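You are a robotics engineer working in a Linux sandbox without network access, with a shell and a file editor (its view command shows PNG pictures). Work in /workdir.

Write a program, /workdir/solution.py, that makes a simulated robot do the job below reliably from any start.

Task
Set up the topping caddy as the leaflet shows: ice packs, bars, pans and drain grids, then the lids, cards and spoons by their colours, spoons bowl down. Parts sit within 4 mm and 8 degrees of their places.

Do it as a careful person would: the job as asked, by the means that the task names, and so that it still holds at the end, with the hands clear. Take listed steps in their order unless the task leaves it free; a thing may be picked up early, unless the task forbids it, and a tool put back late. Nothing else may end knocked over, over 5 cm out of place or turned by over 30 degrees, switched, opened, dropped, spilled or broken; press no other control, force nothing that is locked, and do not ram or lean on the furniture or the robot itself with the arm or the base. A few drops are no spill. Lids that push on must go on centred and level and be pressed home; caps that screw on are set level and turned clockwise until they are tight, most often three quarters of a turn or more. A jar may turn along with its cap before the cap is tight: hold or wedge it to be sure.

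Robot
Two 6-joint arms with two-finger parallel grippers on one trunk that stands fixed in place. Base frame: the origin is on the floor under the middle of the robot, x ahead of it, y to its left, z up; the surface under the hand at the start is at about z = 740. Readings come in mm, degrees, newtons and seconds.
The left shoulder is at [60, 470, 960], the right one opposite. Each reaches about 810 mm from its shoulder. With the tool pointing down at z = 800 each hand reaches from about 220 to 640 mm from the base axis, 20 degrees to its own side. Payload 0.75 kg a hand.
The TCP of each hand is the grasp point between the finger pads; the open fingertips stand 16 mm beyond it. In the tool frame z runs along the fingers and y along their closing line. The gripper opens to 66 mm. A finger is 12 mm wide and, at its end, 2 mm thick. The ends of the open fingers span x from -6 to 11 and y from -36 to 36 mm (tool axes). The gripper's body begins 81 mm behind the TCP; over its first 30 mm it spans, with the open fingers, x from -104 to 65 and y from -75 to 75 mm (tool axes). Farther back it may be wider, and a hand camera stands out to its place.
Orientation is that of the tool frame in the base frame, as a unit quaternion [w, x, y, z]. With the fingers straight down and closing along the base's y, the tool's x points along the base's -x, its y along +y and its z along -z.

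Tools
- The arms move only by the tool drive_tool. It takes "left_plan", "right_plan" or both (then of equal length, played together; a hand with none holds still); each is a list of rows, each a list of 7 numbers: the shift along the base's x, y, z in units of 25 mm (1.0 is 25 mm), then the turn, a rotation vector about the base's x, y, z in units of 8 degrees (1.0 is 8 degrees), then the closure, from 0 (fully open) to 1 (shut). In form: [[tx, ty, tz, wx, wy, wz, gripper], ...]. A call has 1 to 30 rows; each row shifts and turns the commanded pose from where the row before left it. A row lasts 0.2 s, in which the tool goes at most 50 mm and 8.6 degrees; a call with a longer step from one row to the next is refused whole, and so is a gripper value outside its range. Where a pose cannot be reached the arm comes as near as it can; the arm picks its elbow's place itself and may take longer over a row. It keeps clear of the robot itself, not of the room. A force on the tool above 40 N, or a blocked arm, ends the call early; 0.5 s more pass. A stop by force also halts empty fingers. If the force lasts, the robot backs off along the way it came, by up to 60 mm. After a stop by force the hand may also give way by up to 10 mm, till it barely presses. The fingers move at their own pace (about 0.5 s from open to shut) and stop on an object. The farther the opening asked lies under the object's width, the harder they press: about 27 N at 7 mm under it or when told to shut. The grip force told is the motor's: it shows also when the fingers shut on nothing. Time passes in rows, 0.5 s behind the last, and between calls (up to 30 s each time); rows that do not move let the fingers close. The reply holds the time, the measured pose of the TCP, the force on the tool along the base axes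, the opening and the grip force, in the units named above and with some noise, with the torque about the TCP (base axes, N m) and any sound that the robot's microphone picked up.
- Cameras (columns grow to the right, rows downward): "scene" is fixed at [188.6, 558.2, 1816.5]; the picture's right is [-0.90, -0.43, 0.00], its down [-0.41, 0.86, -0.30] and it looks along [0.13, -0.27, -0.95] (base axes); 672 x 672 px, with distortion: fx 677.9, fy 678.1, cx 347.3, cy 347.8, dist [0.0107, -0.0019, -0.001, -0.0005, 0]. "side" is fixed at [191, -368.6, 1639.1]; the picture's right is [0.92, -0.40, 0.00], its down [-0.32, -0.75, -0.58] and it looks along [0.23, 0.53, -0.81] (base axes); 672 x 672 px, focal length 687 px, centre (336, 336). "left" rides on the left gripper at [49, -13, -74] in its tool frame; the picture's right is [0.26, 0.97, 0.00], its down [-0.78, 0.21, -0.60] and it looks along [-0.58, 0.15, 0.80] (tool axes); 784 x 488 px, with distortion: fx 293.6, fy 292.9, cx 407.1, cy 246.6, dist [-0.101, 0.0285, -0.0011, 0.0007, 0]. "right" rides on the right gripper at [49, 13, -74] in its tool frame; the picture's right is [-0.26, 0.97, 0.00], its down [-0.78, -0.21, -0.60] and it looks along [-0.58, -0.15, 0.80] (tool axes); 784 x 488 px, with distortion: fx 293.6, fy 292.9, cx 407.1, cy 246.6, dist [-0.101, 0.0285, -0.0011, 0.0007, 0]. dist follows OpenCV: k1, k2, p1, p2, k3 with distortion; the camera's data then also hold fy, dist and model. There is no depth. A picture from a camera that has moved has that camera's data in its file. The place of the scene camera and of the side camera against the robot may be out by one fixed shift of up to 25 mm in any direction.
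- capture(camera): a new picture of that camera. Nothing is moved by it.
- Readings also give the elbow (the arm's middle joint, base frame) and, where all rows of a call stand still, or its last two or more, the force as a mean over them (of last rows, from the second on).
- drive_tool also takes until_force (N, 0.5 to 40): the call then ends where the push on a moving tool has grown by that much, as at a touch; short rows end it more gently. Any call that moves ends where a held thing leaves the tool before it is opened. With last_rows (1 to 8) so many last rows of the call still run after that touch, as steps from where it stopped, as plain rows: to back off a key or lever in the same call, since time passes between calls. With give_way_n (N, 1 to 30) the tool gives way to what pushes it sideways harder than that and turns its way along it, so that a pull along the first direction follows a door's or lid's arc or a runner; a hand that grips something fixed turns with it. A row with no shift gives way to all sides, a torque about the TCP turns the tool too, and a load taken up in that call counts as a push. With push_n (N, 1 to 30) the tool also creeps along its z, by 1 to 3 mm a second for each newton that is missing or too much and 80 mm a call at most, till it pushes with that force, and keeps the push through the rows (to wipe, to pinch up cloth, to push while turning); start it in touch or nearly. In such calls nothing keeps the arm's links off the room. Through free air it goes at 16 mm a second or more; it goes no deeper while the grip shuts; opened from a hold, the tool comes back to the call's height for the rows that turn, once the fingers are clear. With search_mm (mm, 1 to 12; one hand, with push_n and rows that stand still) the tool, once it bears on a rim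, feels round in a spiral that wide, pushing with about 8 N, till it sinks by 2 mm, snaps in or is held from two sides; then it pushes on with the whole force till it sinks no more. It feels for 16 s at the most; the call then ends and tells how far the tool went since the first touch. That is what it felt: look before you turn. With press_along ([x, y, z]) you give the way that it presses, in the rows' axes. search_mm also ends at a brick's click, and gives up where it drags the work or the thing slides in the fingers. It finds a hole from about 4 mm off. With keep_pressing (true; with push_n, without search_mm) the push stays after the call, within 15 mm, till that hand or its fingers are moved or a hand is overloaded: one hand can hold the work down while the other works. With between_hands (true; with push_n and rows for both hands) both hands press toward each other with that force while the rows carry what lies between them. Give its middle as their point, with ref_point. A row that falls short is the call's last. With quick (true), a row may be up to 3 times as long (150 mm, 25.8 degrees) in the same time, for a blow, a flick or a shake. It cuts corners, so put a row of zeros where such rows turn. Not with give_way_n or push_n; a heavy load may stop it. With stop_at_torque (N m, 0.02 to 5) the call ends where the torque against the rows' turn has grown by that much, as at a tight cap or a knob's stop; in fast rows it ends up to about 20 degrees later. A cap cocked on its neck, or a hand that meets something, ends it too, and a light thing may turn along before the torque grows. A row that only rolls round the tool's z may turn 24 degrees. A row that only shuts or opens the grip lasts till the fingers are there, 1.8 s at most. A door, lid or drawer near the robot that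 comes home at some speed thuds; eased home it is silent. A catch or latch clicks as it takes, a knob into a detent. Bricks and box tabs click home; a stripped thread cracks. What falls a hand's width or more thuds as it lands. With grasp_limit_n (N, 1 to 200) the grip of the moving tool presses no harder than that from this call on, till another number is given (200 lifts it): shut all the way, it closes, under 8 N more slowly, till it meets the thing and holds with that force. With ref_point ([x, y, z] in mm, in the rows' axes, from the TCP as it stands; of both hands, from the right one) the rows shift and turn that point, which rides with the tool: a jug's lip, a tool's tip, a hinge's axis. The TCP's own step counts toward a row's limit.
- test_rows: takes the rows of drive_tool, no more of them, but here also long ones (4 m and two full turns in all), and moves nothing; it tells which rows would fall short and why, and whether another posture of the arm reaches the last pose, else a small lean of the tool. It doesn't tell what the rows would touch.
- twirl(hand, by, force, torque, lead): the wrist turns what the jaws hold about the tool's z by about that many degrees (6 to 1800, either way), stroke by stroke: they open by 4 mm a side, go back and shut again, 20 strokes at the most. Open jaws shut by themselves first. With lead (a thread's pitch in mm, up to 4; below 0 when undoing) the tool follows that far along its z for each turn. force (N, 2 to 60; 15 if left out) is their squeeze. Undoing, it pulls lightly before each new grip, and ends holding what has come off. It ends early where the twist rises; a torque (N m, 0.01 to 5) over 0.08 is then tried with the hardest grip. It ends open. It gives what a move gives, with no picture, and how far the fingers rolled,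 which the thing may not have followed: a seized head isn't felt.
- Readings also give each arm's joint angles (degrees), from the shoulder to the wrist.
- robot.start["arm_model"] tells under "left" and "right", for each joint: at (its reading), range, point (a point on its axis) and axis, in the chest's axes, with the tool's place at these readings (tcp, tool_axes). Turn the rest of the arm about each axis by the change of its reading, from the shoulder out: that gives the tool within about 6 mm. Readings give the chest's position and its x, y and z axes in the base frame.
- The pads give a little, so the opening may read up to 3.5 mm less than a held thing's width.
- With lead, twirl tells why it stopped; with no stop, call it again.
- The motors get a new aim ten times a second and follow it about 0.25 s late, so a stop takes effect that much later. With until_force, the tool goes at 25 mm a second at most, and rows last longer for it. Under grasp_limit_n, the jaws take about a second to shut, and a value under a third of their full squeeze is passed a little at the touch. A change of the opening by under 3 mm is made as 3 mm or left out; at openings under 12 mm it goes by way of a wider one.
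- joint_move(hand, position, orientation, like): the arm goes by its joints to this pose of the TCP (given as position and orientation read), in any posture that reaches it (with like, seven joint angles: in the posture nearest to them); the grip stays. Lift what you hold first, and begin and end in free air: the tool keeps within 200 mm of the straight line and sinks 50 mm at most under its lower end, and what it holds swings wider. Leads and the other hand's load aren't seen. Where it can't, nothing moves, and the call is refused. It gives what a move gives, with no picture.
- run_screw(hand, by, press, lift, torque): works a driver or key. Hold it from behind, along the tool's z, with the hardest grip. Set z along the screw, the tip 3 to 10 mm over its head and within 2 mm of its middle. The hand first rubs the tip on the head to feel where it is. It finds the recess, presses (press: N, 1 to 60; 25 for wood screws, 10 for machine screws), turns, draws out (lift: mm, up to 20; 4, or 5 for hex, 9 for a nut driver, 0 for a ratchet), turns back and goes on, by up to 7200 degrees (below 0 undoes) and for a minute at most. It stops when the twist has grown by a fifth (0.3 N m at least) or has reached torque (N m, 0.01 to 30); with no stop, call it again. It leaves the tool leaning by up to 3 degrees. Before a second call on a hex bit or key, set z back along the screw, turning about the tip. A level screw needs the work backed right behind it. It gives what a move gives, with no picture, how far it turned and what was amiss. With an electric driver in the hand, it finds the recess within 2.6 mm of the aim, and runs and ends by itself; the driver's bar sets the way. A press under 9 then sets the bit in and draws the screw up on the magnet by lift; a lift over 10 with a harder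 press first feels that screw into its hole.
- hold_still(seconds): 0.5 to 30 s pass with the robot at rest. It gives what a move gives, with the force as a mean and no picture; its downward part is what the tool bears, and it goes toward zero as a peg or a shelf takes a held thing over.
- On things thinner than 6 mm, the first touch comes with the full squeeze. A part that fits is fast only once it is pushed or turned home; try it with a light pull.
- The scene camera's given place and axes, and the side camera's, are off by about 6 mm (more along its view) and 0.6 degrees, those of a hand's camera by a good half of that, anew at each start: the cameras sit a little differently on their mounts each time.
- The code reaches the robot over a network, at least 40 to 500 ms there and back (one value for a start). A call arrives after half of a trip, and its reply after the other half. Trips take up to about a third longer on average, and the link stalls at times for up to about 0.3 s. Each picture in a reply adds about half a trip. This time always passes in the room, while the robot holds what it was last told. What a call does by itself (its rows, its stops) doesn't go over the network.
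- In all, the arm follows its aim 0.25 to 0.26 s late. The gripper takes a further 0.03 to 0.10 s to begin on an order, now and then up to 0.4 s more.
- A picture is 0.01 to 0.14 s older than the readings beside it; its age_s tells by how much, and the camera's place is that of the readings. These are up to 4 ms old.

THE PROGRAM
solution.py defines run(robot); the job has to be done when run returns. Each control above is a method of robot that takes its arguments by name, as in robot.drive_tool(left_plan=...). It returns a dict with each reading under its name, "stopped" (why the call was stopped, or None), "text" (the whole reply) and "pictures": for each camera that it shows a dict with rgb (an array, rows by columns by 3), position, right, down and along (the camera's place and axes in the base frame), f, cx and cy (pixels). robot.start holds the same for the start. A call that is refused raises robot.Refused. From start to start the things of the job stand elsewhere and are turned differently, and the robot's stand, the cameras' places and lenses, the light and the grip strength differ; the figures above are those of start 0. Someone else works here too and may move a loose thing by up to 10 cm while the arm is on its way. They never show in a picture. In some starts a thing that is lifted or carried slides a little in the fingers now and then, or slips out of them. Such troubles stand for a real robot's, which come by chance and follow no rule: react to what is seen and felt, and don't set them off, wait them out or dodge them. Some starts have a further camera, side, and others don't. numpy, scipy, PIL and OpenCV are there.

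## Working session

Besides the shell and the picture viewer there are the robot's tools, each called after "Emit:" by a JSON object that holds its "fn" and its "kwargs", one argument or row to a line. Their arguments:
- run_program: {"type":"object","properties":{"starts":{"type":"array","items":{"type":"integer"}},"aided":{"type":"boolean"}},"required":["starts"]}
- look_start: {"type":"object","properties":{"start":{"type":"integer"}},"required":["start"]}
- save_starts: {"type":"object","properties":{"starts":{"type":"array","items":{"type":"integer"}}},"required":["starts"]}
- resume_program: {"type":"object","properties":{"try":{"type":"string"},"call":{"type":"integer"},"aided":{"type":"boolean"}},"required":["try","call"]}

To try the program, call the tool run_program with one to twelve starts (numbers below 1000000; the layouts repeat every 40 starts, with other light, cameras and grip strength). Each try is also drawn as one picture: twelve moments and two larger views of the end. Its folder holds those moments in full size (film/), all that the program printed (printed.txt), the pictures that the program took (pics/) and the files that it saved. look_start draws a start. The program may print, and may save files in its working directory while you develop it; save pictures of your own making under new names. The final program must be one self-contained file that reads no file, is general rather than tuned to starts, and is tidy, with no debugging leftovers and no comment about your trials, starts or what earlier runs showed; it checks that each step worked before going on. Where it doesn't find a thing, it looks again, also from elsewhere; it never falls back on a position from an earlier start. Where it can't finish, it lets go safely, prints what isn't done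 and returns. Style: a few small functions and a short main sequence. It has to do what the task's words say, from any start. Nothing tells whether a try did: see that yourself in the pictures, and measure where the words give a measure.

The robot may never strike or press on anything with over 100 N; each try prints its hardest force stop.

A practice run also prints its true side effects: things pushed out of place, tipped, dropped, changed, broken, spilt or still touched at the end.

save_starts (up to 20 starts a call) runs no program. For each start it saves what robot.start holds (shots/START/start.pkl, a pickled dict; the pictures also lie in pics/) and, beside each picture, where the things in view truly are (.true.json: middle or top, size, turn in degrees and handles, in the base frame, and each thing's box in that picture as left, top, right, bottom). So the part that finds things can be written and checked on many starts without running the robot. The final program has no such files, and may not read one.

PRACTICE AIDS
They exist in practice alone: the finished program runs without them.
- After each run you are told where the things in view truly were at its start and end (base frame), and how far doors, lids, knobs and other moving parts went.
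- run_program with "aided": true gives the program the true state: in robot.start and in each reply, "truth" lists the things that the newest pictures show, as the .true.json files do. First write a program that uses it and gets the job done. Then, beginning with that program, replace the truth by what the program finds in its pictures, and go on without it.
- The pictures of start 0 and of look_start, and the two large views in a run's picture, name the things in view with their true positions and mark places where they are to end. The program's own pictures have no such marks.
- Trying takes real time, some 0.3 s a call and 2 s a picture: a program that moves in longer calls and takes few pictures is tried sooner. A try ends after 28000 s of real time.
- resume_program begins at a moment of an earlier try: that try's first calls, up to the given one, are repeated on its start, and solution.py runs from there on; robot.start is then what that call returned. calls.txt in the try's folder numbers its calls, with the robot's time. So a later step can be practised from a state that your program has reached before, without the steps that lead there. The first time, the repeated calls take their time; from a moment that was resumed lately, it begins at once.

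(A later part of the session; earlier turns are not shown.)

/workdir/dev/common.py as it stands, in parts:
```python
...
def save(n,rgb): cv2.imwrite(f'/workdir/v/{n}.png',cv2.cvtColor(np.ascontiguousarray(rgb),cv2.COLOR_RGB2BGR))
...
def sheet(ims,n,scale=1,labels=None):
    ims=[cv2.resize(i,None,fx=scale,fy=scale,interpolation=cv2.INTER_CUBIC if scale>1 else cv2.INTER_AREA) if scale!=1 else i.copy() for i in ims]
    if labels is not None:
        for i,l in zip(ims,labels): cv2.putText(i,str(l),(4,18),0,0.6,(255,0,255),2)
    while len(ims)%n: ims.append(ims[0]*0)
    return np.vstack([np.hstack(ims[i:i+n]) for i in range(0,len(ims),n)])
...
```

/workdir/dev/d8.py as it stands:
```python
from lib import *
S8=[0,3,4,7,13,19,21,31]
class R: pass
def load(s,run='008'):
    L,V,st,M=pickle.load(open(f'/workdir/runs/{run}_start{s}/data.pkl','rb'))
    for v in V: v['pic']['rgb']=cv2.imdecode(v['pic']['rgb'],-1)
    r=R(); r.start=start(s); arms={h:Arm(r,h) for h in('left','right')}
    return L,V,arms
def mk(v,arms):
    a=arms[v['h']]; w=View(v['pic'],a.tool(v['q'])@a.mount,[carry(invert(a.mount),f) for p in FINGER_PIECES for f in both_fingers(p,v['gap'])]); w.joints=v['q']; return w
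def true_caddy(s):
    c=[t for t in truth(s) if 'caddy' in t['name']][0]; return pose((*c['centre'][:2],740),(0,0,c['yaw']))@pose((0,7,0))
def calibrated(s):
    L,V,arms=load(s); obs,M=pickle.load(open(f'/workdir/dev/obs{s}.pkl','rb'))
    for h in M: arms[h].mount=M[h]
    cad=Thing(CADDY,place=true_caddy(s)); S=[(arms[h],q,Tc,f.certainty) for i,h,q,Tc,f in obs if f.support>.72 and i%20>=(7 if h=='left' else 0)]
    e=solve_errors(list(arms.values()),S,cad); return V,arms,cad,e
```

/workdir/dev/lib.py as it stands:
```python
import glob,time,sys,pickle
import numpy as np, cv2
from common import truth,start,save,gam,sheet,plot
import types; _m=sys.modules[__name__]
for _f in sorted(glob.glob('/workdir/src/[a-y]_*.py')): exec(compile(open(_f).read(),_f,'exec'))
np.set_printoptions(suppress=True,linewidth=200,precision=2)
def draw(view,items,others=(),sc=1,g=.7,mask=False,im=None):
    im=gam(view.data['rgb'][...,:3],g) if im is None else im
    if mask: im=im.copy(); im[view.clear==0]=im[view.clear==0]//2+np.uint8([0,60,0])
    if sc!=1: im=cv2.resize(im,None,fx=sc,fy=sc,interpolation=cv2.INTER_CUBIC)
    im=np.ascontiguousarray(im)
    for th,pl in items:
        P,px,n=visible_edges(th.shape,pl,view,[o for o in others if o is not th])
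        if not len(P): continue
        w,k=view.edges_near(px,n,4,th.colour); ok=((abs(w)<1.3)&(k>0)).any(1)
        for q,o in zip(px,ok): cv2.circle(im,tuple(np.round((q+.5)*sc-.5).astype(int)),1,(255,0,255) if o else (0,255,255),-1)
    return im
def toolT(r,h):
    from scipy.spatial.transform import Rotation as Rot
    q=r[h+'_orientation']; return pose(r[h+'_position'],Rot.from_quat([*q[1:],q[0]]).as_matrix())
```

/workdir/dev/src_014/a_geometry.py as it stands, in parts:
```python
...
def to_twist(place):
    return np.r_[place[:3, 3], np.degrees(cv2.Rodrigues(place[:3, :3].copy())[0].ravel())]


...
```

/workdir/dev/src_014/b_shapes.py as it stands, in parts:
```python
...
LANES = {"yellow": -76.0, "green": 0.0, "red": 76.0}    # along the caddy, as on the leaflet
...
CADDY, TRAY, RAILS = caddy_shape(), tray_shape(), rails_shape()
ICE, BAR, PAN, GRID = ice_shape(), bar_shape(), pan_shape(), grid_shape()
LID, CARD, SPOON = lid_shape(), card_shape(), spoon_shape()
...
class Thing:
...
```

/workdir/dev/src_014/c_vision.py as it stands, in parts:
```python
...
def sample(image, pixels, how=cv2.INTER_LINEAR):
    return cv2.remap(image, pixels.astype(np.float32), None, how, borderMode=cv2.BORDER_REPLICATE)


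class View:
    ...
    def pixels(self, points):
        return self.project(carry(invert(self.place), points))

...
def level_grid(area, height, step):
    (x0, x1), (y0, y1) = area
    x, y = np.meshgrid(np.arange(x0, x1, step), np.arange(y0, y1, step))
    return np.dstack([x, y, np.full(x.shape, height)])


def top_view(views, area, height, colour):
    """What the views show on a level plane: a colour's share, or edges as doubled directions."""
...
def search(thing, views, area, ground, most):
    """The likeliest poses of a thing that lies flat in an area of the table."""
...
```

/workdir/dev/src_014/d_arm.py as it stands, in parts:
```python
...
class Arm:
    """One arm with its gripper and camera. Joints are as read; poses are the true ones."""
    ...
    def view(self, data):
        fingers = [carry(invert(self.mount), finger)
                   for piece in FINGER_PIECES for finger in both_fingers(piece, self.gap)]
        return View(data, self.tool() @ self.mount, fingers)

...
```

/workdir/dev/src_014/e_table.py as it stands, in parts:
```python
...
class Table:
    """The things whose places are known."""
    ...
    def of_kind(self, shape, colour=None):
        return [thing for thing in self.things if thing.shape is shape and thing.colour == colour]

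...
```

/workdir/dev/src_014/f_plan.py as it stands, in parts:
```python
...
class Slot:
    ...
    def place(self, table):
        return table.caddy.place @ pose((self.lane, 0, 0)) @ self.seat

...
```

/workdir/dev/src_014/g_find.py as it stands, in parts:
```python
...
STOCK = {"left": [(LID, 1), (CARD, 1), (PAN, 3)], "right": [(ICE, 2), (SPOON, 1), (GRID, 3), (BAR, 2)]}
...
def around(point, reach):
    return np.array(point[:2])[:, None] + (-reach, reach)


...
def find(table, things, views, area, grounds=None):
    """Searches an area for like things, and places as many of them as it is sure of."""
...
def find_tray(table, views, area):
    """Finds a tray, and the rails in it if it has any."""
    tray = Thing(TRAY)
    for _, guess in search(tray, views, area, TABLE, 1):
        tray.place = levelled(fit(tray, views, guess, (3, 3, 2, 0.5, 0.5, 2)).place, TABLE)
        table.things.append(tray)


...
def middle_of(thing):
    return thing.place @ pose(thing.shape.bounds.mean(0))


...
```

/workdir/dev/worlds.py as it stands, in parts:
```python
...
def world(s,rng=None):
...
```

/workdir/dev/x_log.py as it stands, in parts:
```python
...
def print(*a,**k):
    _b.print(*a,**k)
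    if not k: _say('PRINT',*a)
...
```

Emit:
{"fn": "run_program", "kwargs": {
  "starts": [40,41,42,43,44,45,46,47,48,49,50,51],
  "aided": true
}}

```text
start 40: the program ran to its end; ended at 145 s after 59 calls; force stops 0; side effects: none; picture: runs/017_start40/film.png
truly, at the start (base frame, mm): topping caddy middle [416.0, 248.0, 775.0], turned -22.0 degrees; ice pack middle [512.0, 42.0, 754.0], turned -93.0 degrees; pan bar middle [362.0, -138.0, 756.0], turned -90.0 degrees; ice pack middle [512.0, -36.0, 754.0], turned -87.0 degrees; pan bar middle [362.0, -174.0, 756.0], turned -90.0 degrees; topping pan middle [352.0, 660.0, 769.0], turned -90.0 degrees; drain grid middle [357.0, 44.0, 758.0], turned -90.0 degrees; yellow pan lid middle [493.0, 567.0, 758.0], turned -90.0 degrees; cheese card middle [584.0, 479.0, 764.0], turned -90.0 degrees; yellow topping spoon middle [530.0, -134.0, 753.0], turned 90.0 degrees; topping pan middle [352.0, 566.0, 769.0], turned -90.0 degrees; drain grid middle [357.0, -22.0, 758.0], turned -90.0 degrees; green pan lid middle [494.0, 473.0, 758.0], turned -90.0 degrees; chives card middle [583.0, 655.0, 764.0], turned -90.0 degrees; green topping spoon middle [530.0, -172.0, 753.0], turned 90.0 degrees; topping pan middle [353.0, 472.0, 769.0], turned -90.0 degrees
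truly, at the end (base frame, mm): topping caddy middle [416.0, 248.0, 775.0], turned -22.0 degrees; ice pack middle [512.0, 42.0, 754.0], turned -93.0 degrees; pan bar middle [362.0, -138.0, 756.0], turned -90.0 degrees; ice pack middle [512.0, -36.0, 754.0], turned -87.0 degrees; pan bar middle [362.0, -174.0, 756.0], turned -90.0 degrees; topping pan middle [352.0, 660.0, 769.0], turned -90.0 degrees; drain grid middle [357.0, 44.0, 758.0], turned -90.0 degrees; yellow pan lid middle [493.0, 567.0, 758.0], turned -90.0 degrees; cheese card middle [584.0, 479.0, 764.0], turned -90.0 degrees; yellow topping spoon middle [530.0, -134.0, 753.0], turned 90.0 degrees; topping pan middle [352.0, 566.0, 769.0], turned -90.0 degrees; drain grid middle [357.0, -22.0, 758.0], turned -90.0 degrees; green pan lid middle [494.0, 473.0, 758.0], turned -90.0 degrees; chives card middle [583.0, 655.0, 764.0], turned -90.0 degrees; green topping spoon middle [530.0, -172.0, 753.0], turned 90.0 degrees; topping pan middle [353.0, 472.0, 769.0], turned -90.0 degrees
calls 59 real 79 s, in robot 55 s, cpu 12 s alarm True

start 41: the program ran to its end; ended at 149 s after 59 calls; force stops 0; side effects: none; picture: runs/017_start41/film.png
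truly, at the start (base frame, mm): topping caddy middle [461.0, 166.0, 775.0], turned 180.0 degrees; ice pack middle [520.0, -74.0, 754.0], turned -93.0 degrees; pan bar middle [369.0, -254.0, 756.0], turned -90.0 degrees; ice pack middle [520.0, -152.0, 754.0], turned -87.0 degrees; pan bar middle [369.0, -290.0, 756.0], turned -90.0 degrees; topping pan middle [358.0, 559.0, 769.0], turned -90.0 degrees; drain grid middle [365.0, -72.0, 758.0], turned -90.0 degrees; yellow pan lid middle [499.0, 465.0, 758.0], turned -90.0 degrees; cheese card middle [589.0, 377.0, 764.0], turned -90.0 degrees; yellow topping spoon middle [537.0, -250.0, 753.0], turned 90.0 degrees; topping pan middle [358.0, 465.0, 769.0], turned -90.0 degrees; drain grid middle [365.0, -138.0, 758.0], turned -90.0 degrees; green pan lid middle [499.0, 371.0, 758.0], turned -90.0 degrees; chives card middle [589.0, 553.0, 764.0], turned -90.0 degrees; green topping spoon middle [537.0, -288.0, 753.0], turned 90.0 degrees; topping pan middle [358.0, 371.0, 769.0], turned -90.0 degrees
truly, at the end (base frame, mm): topping caddy middle [461.0, 166.0, 775.0], turned 180.0 degrees; ice pack middle [520.0, -74.0, 754.0], turned -93.0 degrees; pan bar middle [369.0, -254.0, 756.0], turned -90.0 degrees; ice pack middle [520.0, -152.0, 754.0], turned -87.0 degrees; pan bar middle [369.0, -290.0, 756.0], turned -90.0 degrees; topping pan middle [358.0, 559.0, 769.0], turned -90.0 degrees; drain grid middle [365.0, -72.0, 758.0], turned -90.0 degrees; yellow pan lid middle [499.0, 465.0, 758.0], turned -90.0 degrees; cheese card middle [589.0, 377.0, 764.0], turned -90.0 degrees; yellow topping spoon middle [537.0, -250.0, 753.0], turned 90.0 degrees; topping pan middle [358.0, 465.0, 769.0], turned -90.0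 degrees; drain grid middle [365.0, -138.0, 758.0], turned -90.0 degrees; green pan lid middle [499.0, 371.0, 758.0], turned -90.0 degrees; chives card middle [589.0, 553.0, 764.0], turned -90.0 degrees; green topping spoon middle [537.0, -288.0, 753.0], turned 90.0 degrees; topping pan middle [358.0, 371.0, 769.0], turned -90.0 degrees
calls 59 real 78 s, in robot 55 s, cpu 12 s alarm True

start 42: the program ran to its end; ended at 142 s after 59 calls; force stops 0; side effects: none; picture: runs/017_start42/film.png
truly, at the start (base frame, mm): topping caddy middle [465.0, 78.0, 775.0], turned -164.0 degrees; ice pack middle [562.0, -139.0, 754.0], turned -91.0 degrees; pan bar middle [420.0, -325.0, 756.0], turned -88.0 degrees; ice pack middle [565.0, -217.0, 754.0], turned -85.0 degrees; pan bar middle [421.0, -361.0, 756.0], turned -88.0 degrees; topping pan middle [408.0, 459.0, 769.0], turned -90.0 degrees; drain grid middle [407.0, -143.0, 758.0], turned -88.0 degrees; yellow pan lid middle [549.0, 365.0, 758.0], turned -90.0 degrees; cheese card middle [639.0, 277.0, 764.0], turned -90.0 degrees; yellow topping spoon middle [587.0, -314.0, 753.0], turned 92.0 degrees; topping pan middle [408.0, 365.0, 769.0], turned -90.0 degrees; drain grid middle [410.0, -209.0, 758.0], turned -88.0 degrees; green pan lid middle [549.0, 271.0, 758.0], turned -90.0 degrees; chives card middle [639.0, 453.0, 764.0], turned -90.0 degrees; green topping spoon middle [588.0, -352.0, 753.0], turned 92.0 degrees; topping pan middle [408.0, 271.0, 769.0], turned -90.0 degrees
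truly, at the end (base frame, mm): topping caddy middle [465.0, 78.0, 775.0], turned -164.0 degrees; ice pack middle [562.0, -139.0, 754.0], turned -91.0 degrees; pan bar middle [420.0, -325.0, 756.0], turned -88.0 degrees; ice pack middle [565.0, -217.0, 754.0], turned -85.0 degrees; pan bar middle [421.0, -361.0, 756.0], turned -88.0 degrees; topping pan middle [408.0, 459.0, 769.0], turned -90.0 degrees; drain grid middle [407.0, -143.0, 758.0], turned -88.0 degrees; yellow pan lid middle [549.0, 365.0, 758.0], turned -90.0 degrees; cheese card middle [639.0, 277.0, 764.0], turned -90.0 degrees; yellow topping spoon middle [587.0, -314.0, 753.0], turned 92.0 degrees; topping pan middle [408.0, 365.0, 769.0], turned -90.0 degrees; drain grid middle [410.0, -209.0, 758.0], turned -88.0 degrees; green pan lid middle [549.0, 271.0, 758.0], turned -90.0 degrees; chives card middle [639.0, 453.0, 764.0], turned -90.0 degrees; green topping spoon middle [588.0, -352.0, 753.0], turned 92.0 degrees; topping pan middle [408.0, 271.0, 769.0], turned -90.0 degrees
calls 59 real 76 s, in robot 53 s, cpu 12 s alarm True

start 43: the program ran to its end; ended at 138 s after 59 calls; force stops 0; side effects: none; picture: runs/017_start43/film.png
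truly, at the start (base frame, mm): topping caddy middle [474.0, 202.0, 775.0], turned 11.0 degrees; ice pack middle [580.0, -12.0, 754.0], turned -95.0 degrees; pan bar middle [422.0, -185.0, 756.0], turned -92.0 degrees; ice pack middle [577.0, -90.0, 754.0], turned -89.0 degrees; pan bar middle [390.0, -256.0, 755.0], turned -125.0 degrees; topping pan middle [408.0, 609.0, 769.0], turned -90.0 degrees; drain grid middle [425.0, -3.0, 758.0], turned -92.0 degrees; yellow pan lid middle [549.0, 515.0, 758.0], turned -90.0 degrees; cheese card middle [639.0, 427.0, 764.0], turned -90.0 degrees; yellow topping spoon middle [590.0, -188.0, 753.0], turned 88.0 degrees; topping pan middle [408.0, 515.0, 769.0], turned -90.0 degrees; drain grid middle [422.0, -69.0, 758.0], turned -92.0 degrees; green pan lid middle [549.0, 421.0, 758.0], turned -90.0 degrees; chives card middle [639.0, 603.0, 764.0], turned -90.0 degrees; green topping spoon middle [588.0, -226.0, 753.0], turned 88.0 degrees; topping pan middle [408.0, 421.0, 769.0], turned -90.0 degrees
truly, at the end (base frame, mm): topping caddy middle [474.0, 202.0, 775.0], turned 11.0 degrees; ice pack middle [580.0, -12.0, 754.0], turned -95.0 degrees; pan bar middle [422.0, -185.0, 756.0], turned -92.0 degrees; ice pack middle [577.0, -90.0, 754.0], turned -89.0 degrees; pan bar middle [390.0, -256.0, 755.0], turned -125.0 degrees; topping pan middle [408.0, 609.0, 769.0], turned -90.0 degrees; drain grid middle [425.0, -3.0, 758.0], turned -92.0 degrees; yellow pan lid middle [549.0, 515.0, 758.0], turned -90.0 degrees; cheese card middle [639.0, 427.0, 764.0], turned -90.0 degrees; yellow topping spoon middle [590.0, -188.0, 753.0], turned 88.0 degrees; topping pan middle [408.0, 515.0, 769.0], turned -90.0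 degrees; drain grid middle [422.0, -69.0, 758.0], turned -92.0 degrees; green pan lid middle [549.0, 421.0, 758.0], turned -90.0 degrees; chives card middle [639.0, 603.0, 764.0], turned -90.0 degrees; green topping spoon middle [588.0, -226.0, 753.0], turned 88.0 degrees; topping pan middle [408.0, 421.0, 769.0], turned -90.0 degrees
calls 59 real 80 s, in robot 56 s, cpu 11 s alarm True

start 44: the program ran to its end; ended at 154 s after 59 calls; force stops 0; side effects: none; picture: runs/017_start44/film.png
truly, at the start (base frame, mm): topping caddy middle [515.0, 181.0, 775.0], turned 5.0 degrees; ice pack middle [623.0, -38.0, 754.0], turned -95.0 degrees; pan bar middle [467.0, -213.0, 756.0], turned -92.0 degrees; ice pack middle [620.0, -116.0, 754.0], turned -89.0 degrees; pan bar middle [455.0, -285.0, 746.0], turned -94.0 degrees; topping pan middle [458.0, 559.0, 769.0], turned -90.0 degrees; drain grid middle [468.0, -31.0, 758.0], turned -92.0 degrees; yellow pan lid middle [599.0, 465.0, 758.0], turned -90.0 degrees; cheese card middle [689.0, 377.0, 764.0], turned -90.0 degrees; yellow topping spoon middle [635.0, -215.0, 753.0], turned 88.0 degrees; topping pan middle [458.0, 465.0, 769.0], turned -90.0 degrees; drain grid middle [466.0, -97.0, 758.0], turned -92.0 degrees; green pan lid middle [599.0, 371.0, 758.0], turned -90.0 degrees; chives card middle [689.0, 553.0, 764.0], turned -90.0 degrees; green topping spoon middle [633.0, -253.0, 753.0], turned 88.0 degrees; topping pan middle [458.0, 371.0, 769.0], turned -90.0 degrees
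truly, at the end (base frame, mm): topping caddy middle [515.0, 181.0, 775.0], turned 5.0 degrees; ice pack middle [623.0, -38.0, 754.0], turned -95.0 degrees; pan bar middle [467.0, -213.0, 756.0], turned -92.0 degrees; ice pack middle [620.0, -116.0, 754.0], turned -89.0 degrees; pan bar middle [455.0, -285.0, 746.0], turned -94.0 degrees; topping pan middle [458.0, 559.0, 769.0], turned -90.0 degrees; drain grid middle [468.0, -31.0, 758.0], turned -92.0 degrees; yellow pan lid middle [599.0, 465.0, 758.0], turned -90.0 degrees; cheese card middle [689.0, 377.0, 764.0], turned -90.0 degrees; yellow topping spoon middle [635.0, -215.0, 753.0], turned 88.0 degrees; topping pan middle [458.0, 465.0, 769.0], turned -90.0 degrees; drain grid middle [466.0, -97.0, 758.0], turned -92.0 degrees; green pan lid middle [599.0, 371.0, 758.0], turned -90.0 degrees; chives card middle [689.0, 553.0, 764.0], turned -90.0 degrees; green topping spoon middle [633.0, -253.0, 753.0], turned 88.0 degrees; topping pan middle [458.0, 371.0, 769.0], turned -90.0 degrees
calls 59 real 78 s, in robot 55 s, cpu 12 s alarm True

start 45: the program ran to its end; ended at 152 s after 59 calls; force stops 0; side effects: none; picture: runs/017_start45/film.png
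truly, at the start (base frame, mm): topping caddy middle [507.0, 225.0, 775.0], turned -85.0 degrees; ice pack middle [570.0, -3.0, 754.0], turned -96.0 degrees; pan bar middle [411.0, -175.0, 756.0], turned -93.0 degrees; ice pack middle [566.0, -81.0, 754.0], turned -90.0 degrees; pan bar middle [409.0, -211.0, 756.0], turned -93.0 degrees; topping pan middle [408.0, 609.0, 769.0], turned -90.0 degrees; drain grid middle [416.0, 7.0, 758.0], turned -93.0 degrees; yellow pan lid middle [549.0, 515.0, 758.0], turned -90.0 degrees; cheese card middle [639.0, 427.0, 764.0], turned -90.0 degrees; yellow topping spoon middle [578.0, -180.0, 753.0], turned 87.0 degrees; topping pan middle [408.0, 515.0, 769.0], turned -90.0 degrees; drain grid middle [412.0, -59.0, 758.0], turned -93.0 degrees; green pan lid middle [549.0, 421.0, 758.0], turned -90.0 degrees; chives card middle [639.0, 603.0, 764.0], turned -90.0 degrees; green topping spoon middle [576.0, -218.0, 753.0], turned 87.0 degrees; topping pan middle [408.0, 421.0, 769.0], turned -90.0 degrees
truly, at the end (base frame, mm): topping caddy middle [507.0, 225.0, 775.0], turned -85.0 degrees; ice pack middle [570.0, -3.0, 754.0], turned -96.0 degrees; pan bar middle [411.0, -175.0, 756.0], turned -93.0 degrees; ice pack middle [566.0, -81.0, 754.0], turned -90.0 degrees; pan bar middle [409.0, -211.0, 756.0], turned -93.0 degrees; topping pan middle [408.0, 609.0, 769.0], turned -90.0 degrees; drain grid middle [416.0, 7.0, 758.0], turned -93.0 degrees; yellow pan lid middle [549.0, 515.0, 758.0], turned -90.0 degrees; cheese card middle [639.0, 427.0, 764.0], turned -90.0 degrees; yellow topping spoon middle [578.0, -180.0, 753.0], turned 87.0 degrees; topping pan middle [408.0, 515.0, 769.0], turned -90.0 degrees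; drain grid middle [412.0, -59.0, 758.0], turned -93.0 degrees; green pan lid middle [549.0, 421.0, 758.0], turned -90.0 degrees; chives card middle [639.0, 603.0, 764.0], turned -90.0 degrees; green topping spoon middle [576.0, -218.0, 753.0], turned 87.0 degrees; topping pan middle [408.0, 421.0, 769.0], turned -90.0 degrees
calls 59 real 79 s, in robot 59 s, cpu 11 s alarm True

start 46: the program ran to its end; ended at 136 s after 59 calls; force stops 0; side effects: none; picture: runs/017_start46/film.png
truly, at the start (base frame, mm): topping caddy middle [468.0, 129.0, 775.0], turned 83.0 degrees; ice pack middle [580.0, -107.0, 754.0], turned -93.0 degrees; pan bar middle [429.0, -286.0, 756.0], turned -90.0 degrees; ice pack middle [580.0, -185.0, 754.0], turned -87.0 degrees; pan bar middle [429.0, -322.0, 756.0], turned -90.0 degrees; topping pan middle [408.0, 509.0, 769.0], turned -90.0 degrees; drain grid middle [425.0, -104.0, 758.0], turned -90.0 degrees; yellow pan lid middle [549.0, 415.0, 758.0], turned -90.0 degrees; cheese card middle [639.0, 327.0, 764.0], turned -90.0 degrees; yellow topping spoon middle [597.0, -283.0, 753.0], turned 90.0 degrees; topping pan middle [408.0, 415.0, 769.0], turned -90.0 degrees; drain grid middle [425.0, -170.0, 758.0], turned -90.0 degrees; green pan lid middle [549.0, 321.0, 758.0], turned -90.0 degrees; chives card middle [639.0, 503.0, 764.0], turned -90.0 degrees; green topping spoon middle [596.0, -321.0, 753.0], turned 90.0 degrees; topping pan middle [408.0, 321.0, 769.0], turned -90.0 degrees
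truly, at the end (base frame, mm): topping caddy middle [468.0, 129.0, 775.0], turned 83.0 degrees; ice pack middle [580.0, -107.0, 754.0], turned -93.0 degrees; pan bar middle [429.0, -286.0, 756.0], turned -90.0 degrees; ice pack middle [580.0, -185.0, 754.0], turned -87.0 degrees; pan bar middle [429.0, -322.0, 756.0], turned -90.0 degrees; topping pan middle [408.0, 509.0, 769.0], turned -90.0 degrees; drain grid middle [425.0, -104.0, 758.0], turned -90.0 degrees; yellow pan lid middle [549.0, 415.0, 758.0], turned -90.0 degrees; cheese card middle [639.0, 327.0, 764.0], turned -90.0 degrees; yellow topping spoon middle [597.0, -283.0, 753.0], turned 90.0 degrees; topping pan middle [408.0, 415.0, 769.0], turned -90.0 degrees; drain grid middle [425.0, -170.0, 758.0], turned -90.0 degrees; green pan lid middle [549.0, 321.0, 758.0], turned -90.0 degrees; chives card middle [639.0, 503.0, 764.0], turned -90.0 degrees; green topping spoon middle [596.0, -321.0, 753.0], turned 90.0 degrees; topping pan middle [408.0, 321.0, 769.0], turned -90.0 degrees
calls 59 real 80 s, in robot 60 s, cpu 12 s alarm True

start 47: the program ran to its end; ended at 140 s after 59 calls; force stops 0; side effects: none; picture: runs/017_start47/film.png
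truly, at the start (base frame, mm): topping caddy middle [525.0, 111.0, 775.0], turned -91.0 degrees; ice pack middle [581.0, -97.0, 754.0], turned -96.0 degrees; pan bar middle [423.0, -271.0, 756.0], turned -93.0 degrees; ice pack middle [577.0, -175.0, 754.0], turned -90.0 degrees; pan bar middle [391.0, -347.0, 746.0], turned 87.0 degrees; topping pan middle [402.0, 502.0, 769.0], turned -90.0 degrees; drain grid middle [426.0, -89.0, 758.0], turned -93.0 degrees; yellow pan lid middle [543.0, 408.0, 758.0], turned -90.0 degrees; cheese card middle [633.0, 319.0, 764.0], turned -90.0 degrees; yellow topping spoon middle [590.0, -274.0, 753.0], turned 87.0 degrees; topping pan middle [402.0, 408.0, 769.0], turned -90.0 degrees; drain grid middle [423.0, -155.0, 758.0], turned -93.0 degrees; green pan lid middle [543.0, 314.0, 758.0], turned -90.0 degrees; chives card middle [633.0, 495.0, 764.0], turned -90.0 degrees; green topping spoon middle [589.0, -312.0, 753.0], turned 87.0 degrees; topping pan middle [402.0, 314.0, 769.0], turned -90.0 degrees
truly, at the end (base frame, mm): topping caddy middle [525.0, 111.0, 775.0], turned -91.0 degrees; ice pack middle [581.0, -97.0, 754.0], turned -96.0 degrees; pan bar middle [423.0, -271.0, 756.0], turned -93.0 degrees; ice pack middle [577.0, -175.0, 754.0], turned -90.0 degrees; pan bar middle [391.0, -347.0, 746.0], turned 87.0 degrees; topping pan middle [402.0, 502.0, 769.0], turned -90.0 degrees; drain grid middle [426.0, -89.0, 758.0], turned -93.0 degrees; yellow pan lid middle [543.0, 408.0, 758.0], turned -90.0 degrees; cheese card middle [633.0, 319.0, 764.0], turned -90.0 degrees; yellow topping spoon middle [590.0, -274.0, 753.0], turned 87.0 degrees; topping pan middle [402.0, 408.0, 769.0], turned -90.0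 degrees; drain grid middle [423.0, -155.0, 758.0], turned -93.0 degrees; green pan lid middle [543.0, 314.0, 758.0], turned -90.0 degrees; chives card middle [633.0, 495.0, 764.0], turned -90.0 degrees; green topping spoon middle [589.0, -312.0, 753.0], turned 87.0 degrees; topping pan middle [402.0, 314.0, 769.0], turned -90.0 degrees
calls 59 real 80 s, in robot 57 s, cpu 11 s alarm True

start 48: the program ran to its end; ended at 137 s after 59 calls; force stops 0; side effects: none; picture: runs/017_start48/film.png
truly, at the start (base frame, mm): topping caddy middle [515.0, 102.0, 775.0], turned -88.0 degrees; ice pack middle [612.0, -96.0, 754.0], turned -95.0 degrees; pan bar middle [457.0, -272.0, 756.0], turned -92.0 degrees; ice pack middle [610.0, -174.0, 754.0], turned -89.0 degrees; pan bar middle [456.0, -308.0, 756.0], turned -92.0 degrees; topping pan middle [458.0, 509.0, 769.0], turned -90.0 degrees; drain grid middle [457.0, -90.0, 758.0], turned -92.0 degrees; yellow pan lid middle [599.0, 415.0, 758.0], turned -90.0 degrees; cheese card middle [689.0, 327.0, 764.0], turned -90.0 degrees; yellow topping spoon middle [625.0, -273.0, 753.0], turned 88.0 degrees; topping pan middle [458.0, 415.0, 769.0], turned -90.0 degrees; drain grid middle [456.0, -156.0, 758.0], turned -92.0 degrees; green pan lid middle [599.0, 321.0, 758.0], turned -90.0 degrees; chives card middle [689.0, 503.0, 764.0], turned -90.0 degrees; green topping spoon middle [624.0, -311.0, 753.0], turned 88.0 degrees; topping pan middle [458.0, 321.0, 769.0], turned -90.0 degrees
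truly, at the end (base frame, mm): topping caddy middle [515.0, 102.0, 775.0], turned -88.0 degrees; ice pack middle [612.0, -96.0, 754.0], turned -95.0 degrees; pan bar middle [457.0, -272.0, 756.0], turned -92.0 degrees; ice pack middle [610.0, -174.0, 754.0], turned -89.0 degrees; pan bar middle [456.0, -308.0, 756.0], turned -92.0 degrees; topping pan middle [458.0, 509.0, 769.0], turned -90.0 degrees; drain grid middle [457.0, -90.0, 758.0], turned -92.0 degrees; yellow pan lid middle [599.0, 415.0, 758.0], turned -90.0 degrees; cheese card middle [689.0, 327.0, 764.0], turned -90.0 degrees; yellow topping spoon middle [625.0, -273.0, 753.0], turned 88.0 degrees; topping pan middle [458.0, 415.0, 769.0], turned -90.0 degrees; drain grid middle [456.0, -156.0, 758.0], turned -92.0 degrees; green pan lid middle [599.0, 321.0, 758.0], turned -90.0 degrees; chives card middle [689.0, 503.0, 764.0], turned -90.0 degrees; green topping spoon middle [624.0, -311.0, 753.0], turned 88.0 degrees; topping pan middle [458.0, 321.0, 769.0], turned -90.0 degrees
calls 59 real 80 s, in robot 61 s, cpu 12 s alarm True

start 49: the program ran to its end; ended at 143 s after 59 calls; force stops 0; side effects: none; picture: runs/017_start49/film.png
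truly, at the start (base frame, mm): topping caddy middle [479.0, 102.0, 775.0], turned 15.0 degrees; ice pack middle [570.0, -92.0, 754.0], turned -92.0 degrees; pan bar middle [423.0, -274.0, 756.0], turned -89.0 degrees; ice pack middle [571.0, -170.0, 754.0], turned -86.0 degrees; pan bar middle [392.0, -345.0, 755.0], turned 119.0 degrees; topping pan middle [404.0, 512.0, 769.0], turned -91.0 degrees; drain grid middle [415.0, -92.0, 758.0], turned -89.0 degrees; yellow pan lid middle [543.0, 414.0, 758.0], turned -91.0 degrees; cheese card middle [631.0, 324.0, 764.0], turned -91.0 degrees; yellow topping spoon middle [590.0, -267.0, 753.0], turned 91.0 degrees; topping pan middle [402.0, 418.0, 769.0], turned -91.0 degrees; drain grid middle [416.0, -158.0, 758.0], turned -89.0 degrees; green pan lid middle [541.0, 320.0, 758.0], turned -91.0 degrees; chives card middle [635.0, 500.0, 764.0], turned -91.0 degrees; green topping spoon middle [591.0, -305.0, 753.0], turned 91.0 degrees; topping pan middle [400.0, 324.0, 769.0], turned -91.0 degrees
truly, at the end (base frame, mm): topping caddy middle [479.0, 102.0, 775.0], turned 15.0 degrees; ice pack middle [570.0, -92.0, 754.0], turned -92.0 degrees; pan bar middle [423.0, -274.0, 756.0], turned -89.0 degrees; ice pack middle [571.0, -170.0, 754.0], turned -86.0 degrees; pan bar middle [392.0, -345.0, 755.0], turned 119.0 degrees; topping pan middle [404.0, 512.0, 769.0], turned -91.0 degrees; drain grid middle [415.0, -92.0, 758.0], turned -89.0 degrees; yellow pan lid middle [543.0, 414.0, 758.0], turned -91.0 degrees; cheese card middle [631.0, 324.0, 764.0], turned -91.0 degrees; yellow topping spoon middle [590.0, -267.0, 753.0], turned 91.0 degrees; topping pan middle [402.0, 418.0, 769.0], turned -91.0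 degrees; drain grid middle [416.0, -158.0, 758.0], turned -89.0 degrees; green pan lid middle [541.0, 320.0, 758.0], turned -91.0 degrees; chives card middle [635.0, 500.0, 764.0], turned -91.0 degrees; green topping spoon middle [591.0, -305.0, 753.0], turned 91.0 degrees; topping pan middle [400.0, 324.0, 769.0], turned -91.0 degrees
calls 59 real 80 s, in robot 62 s, cpu 12 s alarm True

start 50: the program ran to its end; ended at 149 s after 59 calls; force stops 0; side effects: none; picture: runs/017_start50/film.png
truly, at the start (base frame, mm): topping caddy middle [478.0, 118.0, 775.0], turned -93.0 degrees; ice pack middle [563.0, -79.0, 754.0], turned -92.0 degrees; pan bar middle [387.0, -334.0, 746.0], turned 84.0 degrees; ice pack middle [564.0, -157.0, 754.0], turned -86.0 degrees; pan bar middle [416.0, -297.0, 756.0], turned -89.0 degrees; topping pan middle [408.0, 509.0, 769.0], turned -90.0 degrees; drain grid middle [408.0, -79.0, 758.0], turned -89.0 degrees; yellow pan lid middle [549.0, 415.0, 758.0], turned -90.0 degrees; cheese card middle [639.0, 327.0, 764.0], turned -90.0 degrees; yellow topping spoon middle [583.0, -255.0, 753.0], turned 91.0 degrees; topping pan middle [408.0, 415.0, 769.0], turned -90.0 degrees; drain grid middle [409.0, -145.0, 758.0], turned -89.0 degrees; green pan lid middle [549.0, 321.0, 758.0], turned -90.0 degrees; chives card middle [639.0, 503.0, 764.0], turned -90.0 degrees; green topping spoon middle [584.0, -293.0, 753.0], turned 91.0 degrees; topping pan middle [408.0, 321.0, 769.0], turned -90.0 degrees
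truly, at the end (base frame, mm): topping caddy middle [478.0, 118.0, 775.0], turned -93.0 degrees; ice pack middle [563.0, -79.0, 754.0], turned -92.0 degrees; pan bar middle [387.0, -334.0, 746.0], turned 84.0 degrees; ice pack middle [564.0, -157.0, 754.0], turned -86.0 degrees; pan bar middle [416.0, -297.0, 756.0], turned -89.0 degrees; topping pan middle [408.0, 509.0, 769.0], turned -90.0 degrees; drain grid middle [408.0, -79.0, 758.0], turned -89.0 degrees; yellow pan lid middle [549.0, 415.0, 758.0], turned -90.0 degrees; cheese card middle [639.0, 327.0, 764.0], turned -90.0 degrees; yellow topping spoon middle [583.0, -255.0, 753.0], turned 91.0 degrees; topping pan middle [408.0, 415.0, 769.0], turned -90.0 degrees; drain grid middle [409.0, -145.0, 758.0], turned -89.0 degrees; green pan lid middle [549.0, 321.0, 758.0], turned -90.0 degrees; chives card middle [639.0, 503.0, 764.0], turned -90.0 degrees; green topping spoon middle [584.0, -293.0, 753.0], turned 91.0 degrees; topping pan middle [408.0, 321.0, 769.0], turned -90.0 degrees
calls 59 real 83 s, in robot 63 s, cpu 12 s alarm True

start 51: the program ran to its end; ended at 145 s after 59 calls; force stops 0; side effects: none; picture: runs/017_start51/film.png
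truly, at the start (base frame, mm): topping caddy middle [465.0, 162.0, 775.0], turned -101.0 degrees; ice pack middle [527.0, -64.0, 754.0], turned -94.0 degrees; pan bar middle [373.0, -240.0, 756.0], turned -91.0 degrees; ice pack middle [525.0, -142.0, 754.0], turned -88.0 degrees; pan bar middle [372.0, -276.0, 756.0], turned -91.0 degrees; topping pan middle [358.0, 559.0, 769.0], turned -90.0 degrees; drain grid middle [372.0, -58.0, 758.0], turned -91.0 degrees; yellow pan lid middle [499.0, 465.0, 758.0], turned -90.0 degrees; cheese card middle [589.0, 377.0, 764.0], turned -90.0 degrees; yellow topping spoon middle [541.0, -240.0, 753.0], turned 89.0 degrees; topping pan middle [358.0, 465.0, 769.0], turned -90.0 degrees; drain grid middle [371.0, -124.0, 758.0], turned -91.0 degrees; green pan lid middle [499.0, 371.0, 758.0], turned -90.0 degrees; chives card middle [589.0, 553.0, 764.0], turned -90.0 degrees; green topping spoon middle [540.0, -278.0, 753.0], turned 89.0 degrees; topping pan middle [358.0, 371.0, 769.0], turned -90.0 degrees
truly, at the end (base frame, mm): topping caddy middle [465.0, 162.0, 775.0], turned -101.0 degrees; ice pack middle [527.0, -64.0, 754.0], turned -94.0 degrees; pan bar middle [373.0, -240.0, 756.0], turned -91.0 degrees; ice pack middle [525.0, -142.0, 754.0], turned -88.0 degrees; pan bar middle [372.0, -276.0, 756.0], turned -91.0 degrees; topping pan middle [358.0, 559.0, 769.0], turned -90.0 degrees; drain grid middle [372.0, -58.0, 758.0], turned -91.0 degrees; yellow pan lid middle [499.0, 465.0, 758.0], turned -90.0 degrees; cheese card middle [589.0, 377.0, 764.0], turned -90.0 degrees; yellow topping spoon middle [541.0, -240.0, 753.0], turned 89.0 degrees; topping pan middle [358.0, 465.0, 769.0], turned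 -90.0 degrees; drain grid middle [371.0, -124.0, 758.0], turned -91.0 degrees; green pan lid middle [499.0, 371.0, 758.0], turned -90.0 degrees; chives card middle [589.0, 553.0, 764.0], turned -90.0 degrees; green topping spoon middle [540.0, -278.0, 753.0], turned 89.0 degrees; topping pan middle [358.0, 371.0, 769.0], turned -90.0 degrees
calls 59 real 81 s, in robot 58 s, cpu 11 s alarm True
```

```bash
cd /workdir/dev; cat > ds.py <<'E'
"""offline data sets: load(start) -> table, arms, views by side, truth"""
from lib import *
from worlds import world
cv2.setNumThreads(1)
class R: pass
def load(s):
    d=glob.glob(f'/workdir/runs/01[78]_start{s}')[0]; D=pickle.load(open(d+'/data.pkl','rb'))
    P=sorted([f for f in glob.glob(d+'/pics/*.png') if '/000_' not in f],key=lambda f:int(f.split('/')[-1].split('_')[0]))
    r=R(); r.start=D['start']; arms=[Arm(r,h) for h in('left','right')]; T=Table(); T.caddy.place=D['caddy']
    for a,(e,f) in zip(arms,D['errors']): a.error,a.flange=e,f
    A={a.side:a for a in arms}; V={'left':[],'right':[]}
    for v in D['views']:
        a=A[v['side']]; a.mount=v['mount']
        if v['stage']!='survey': continue
        a.joints,a.gap=v['joints'],v['gap']; V[a.side].append(a.view(dict(v['data'],rgb=cv2.imread(P[v['n']-1])[...,::-1].copy())))
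        V[a.side][-1].joints=v['joints']
    return T,arms,V,D,[(A[h],*x) for h,*x in D['sightings']]
def compare(T,s):
    W,_=world(s%40); out=[]
    for sh in(TRAY,ICE,BAR,PAN,GRID,LID,CARD,SPOON):
        es=[]
        for t in [t for t in W.things if t.shape is sh]:
            c=[x for x in T.things if x.shape is sh and x.place is not None and (x.colour==t.colour)]
            es.append(min([middle_of(x)[:3,3]-middle_of(t)[:3,3] for x in c],key=np.linalg.norm,default=np.full(3,99.)))
        es=np.array(es); out.append('%s %.0f/%.0f'%(sh.name[:4],np.linalg.norm(es[:,:2],axis=1).max(),es[abs(es[:,2]).argmax(),2]))
    return ' '.join(out)+' cad %s'%(T.caddy.place-W.caddy.place)[:2,3].round(1)
E
cat > q4.py <<'E'
from ds import *
for s in map(int,sys.argv[1:]):
    T,arms,V,D,S=load(s); t0=time.time()
    for arm in arms:
        views=V[arm.side]; mid=np.r_[500,T.caddy.place[1,3]+(305 if arm.side=='left' else -310)]; area=around(mid,200)
        find_tray(T,views,area)
        for shape, count in STOCK[arm.side]:
            for colour in {ICE: ["blue"], LID: LANES, CARD: LANES, SPOON: LANES}.get(shape, [None]):
                things = [Thing(shape, colour) for _ in range(count)]; T.things += things; find(T, things, views, area)
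    print(s,compare(T,s),'%.0fs'%(time.time()-t0),flush=True)
save('a',sheet([v.data['rgb'] for h in V for v in V[h]],4,.5))
E
(timeout 500 python q4.py 40 41 42 43 44 45 > o1.txt 2>&1 & timeout 500 python q4.py 46 47 48 49 51 50 > o2.txt 2>&1; wait); cat o1.txt o2.txt
```

```text
40 tray 2/0 ice  6/-1 bar 244/-7 pan 4/2 drai 8/-1 lid 3/2 card 3/5 spoo 8/1 cad [-2.2 -2.9] 15s
41 tray 4/0 ice  7/-1 bar 178/-8 pan 5/1 drai 7/-1 lid 5/-2 card 6/4 spoo 7/-1 cad [-5.2 -0.8] 14s
42 tray 12/0 ice  4/4 bar 169/-4 pan 6/2 drai 7/4 lid 7/-1 card 8/1 spoo 5/7 cad [ 0.6 -4.1] 14s
43 tray 15/0 ice  7/0 bar 76/-2 pan 9/-1 drai 7/1 lid 9/-2 card 10/-1 spoo 7/3 cad [ 7.1 -0.7] 14s
44 tray 11/0 ice  4/4 bar 71/-8 pan 3/1 drai 2/3 lid 5/1 card 4/-0 spoo 4/7 cad [1.  2.5] 13s
45 tray 10/0 ice  2/2 bar 37/2 pan 2/2 drai 2/2 lid 1/1 card 2/3 spoo 2/5 cad [3.4 0.2] 13s
46 tray 8/0 ice  2/-1 bar 38/0 pan 3/1 drai 3/-1 lid 3/1 card 5/4 spoo 3/1 cad [-0.3 -1.4] 14s
47 tray 6/0 ice  5/1 bar 140/99 pan 2/-1 drai 6/-1 lid 2/-2 card 1/1 spoo 4/1 cad [-0.2 -2. ] 13s
48 tray 9/0 ice  2/2 bar 176/-5 pan 2/-1 drai 3/-2 lid 2/-2 card 2/-2 spoo 2/4 cad [ 1.7 -0.5] 14s
49 tray 8/0 ice  6/2 bar 85/1 pan 7/3 drai 6/1 lid 7/2 card 7/3 spoo 7/5 cad [ 3.2 -5. ] 14s
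51 tray 11/0 ice  4/3 bar 182/-1 pan 97/-1 drai 3/1 lid 4/-3 card 4/-3 spoo 3/5 cad [1.8 2.3] 13s
50 tray 19/0 ice  11/2 bar 34/-11 pan 13/-1 drai 11/-3 lid 17/-3 card 17/4 spoo 12/1 cad [ 0.1 11.3] 13s
```

View /workdir/v/a.png

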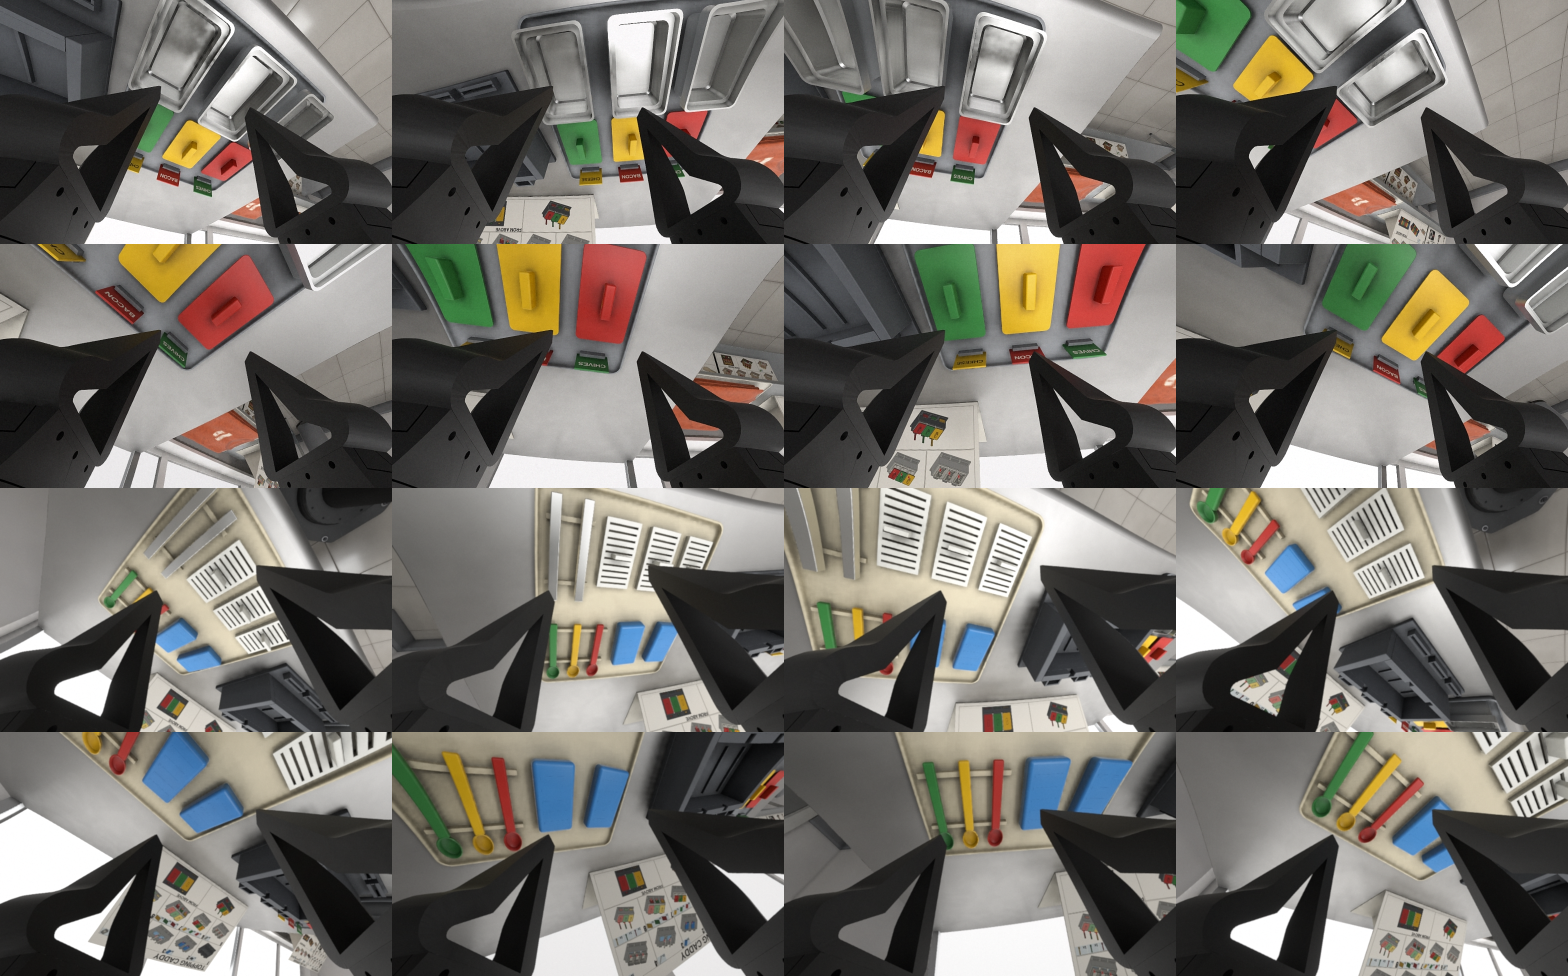

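```bash
cd /workdir/dev; cat > q5.py <<'E'
from ds import *
ims=[]
for s in map(int,sys.argv[1:]):
    T,arms,V,D,S=load(s); W,_=world(s%40); views=V['right']; mid=np.r_[500,T.caddy.place[1,3]-310]; area=around(mid,200)
    print(s,[to_twist(b.place).round() for b in W.of_kind(BAR)])
    for sc,g in search(Thing(BAR),views,area,746,6): print('  blend %.2f'%sc,to_twist(g).round()[[0,1,5]])
    for k in (1,2):
        for sc,g in search(Thing(BAR),views[k:k+1],area,750,4): print('  view',k,'%.2f'%sc,to_twist(g).round()[[0,1,5]])
    for vs in (views,views[1:2]):
        tv=top_view(vs,area,762,None); m=np.hypot(*tv.transpose(2,0,1)); ims.append(cv2.resize(np.dstack([(m*255).clip(0,255).astype(np.uint8)]*3),None,fx=2,fy=2))
    ims.append(sample(views[1].rgb,views[1].pixels(level_grid(area,762,1))).astype(np.uint8))
save('a',sheet(ims,3))
E
timeout 200 python q5.py 41 46
```

```text
41 [array([ 369., -290.,  750.,    0.,    0.,  -90.]), array([ 369., -254.,  750.,    0.,    0.,  -90.])]
  blend 0.72 [ 530. -250.   90.]
  blend 0.70 [ 530. -212.   90.]
  blend 0.66 [376. -44.  90.]
  blend 0.66 [356. -44.  90.]
  blend 0.65 [ 400. -304.   90.]
  blend 0.63 [ 540. -302.   87.]
  view 1 0.71 [ 526. -252.   90.]
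  view 1 0.70 [ 528. -214.   90.]
  view 1 0.63 [ 392. -304.   87.]
  view 1 0.61 [ 400. -168.    0.]
  view 2 0.72 [386. -46.  90.]
  view 2 0.65 [534. -46.  90.]
  view 2 0.64 [ 504. -296.   90.]
  view 2 0.62 [496. -46.  90.]
46 [array([ 429., -322.,  750.,    0.,    0.,  -90.]), array([ 429., -286.,  750.,    0.,    0.,  -90.])]
  blend 0.76 [ 596. -284.   90.]
  blend 0.74 [ 596. -246.   90.]
  blend 0.72 [ 430. -324.   90.]
  blend 0.72 [ 430. -336.   90.]
  blend 0.71 [ 596. -322.   90.]
  blend 0.71 [ 304. -178.    7.]
  view 1 0.78 [ 430. -288.   90.]
  view 1 0.68 [ 592. -284.   90.]
  view 1 0.68 [ 592. -334.   90.]
  view 1 0.68 [ 592. -248.   90.]
  view 2 0.70 [422. -80.  90.]
  view 2 0.69 [442. -80.  90.]
  view 2 0.62 [ 430. -278.   90.]
  view 2 0.61 [ 386. -212.  177.]
```

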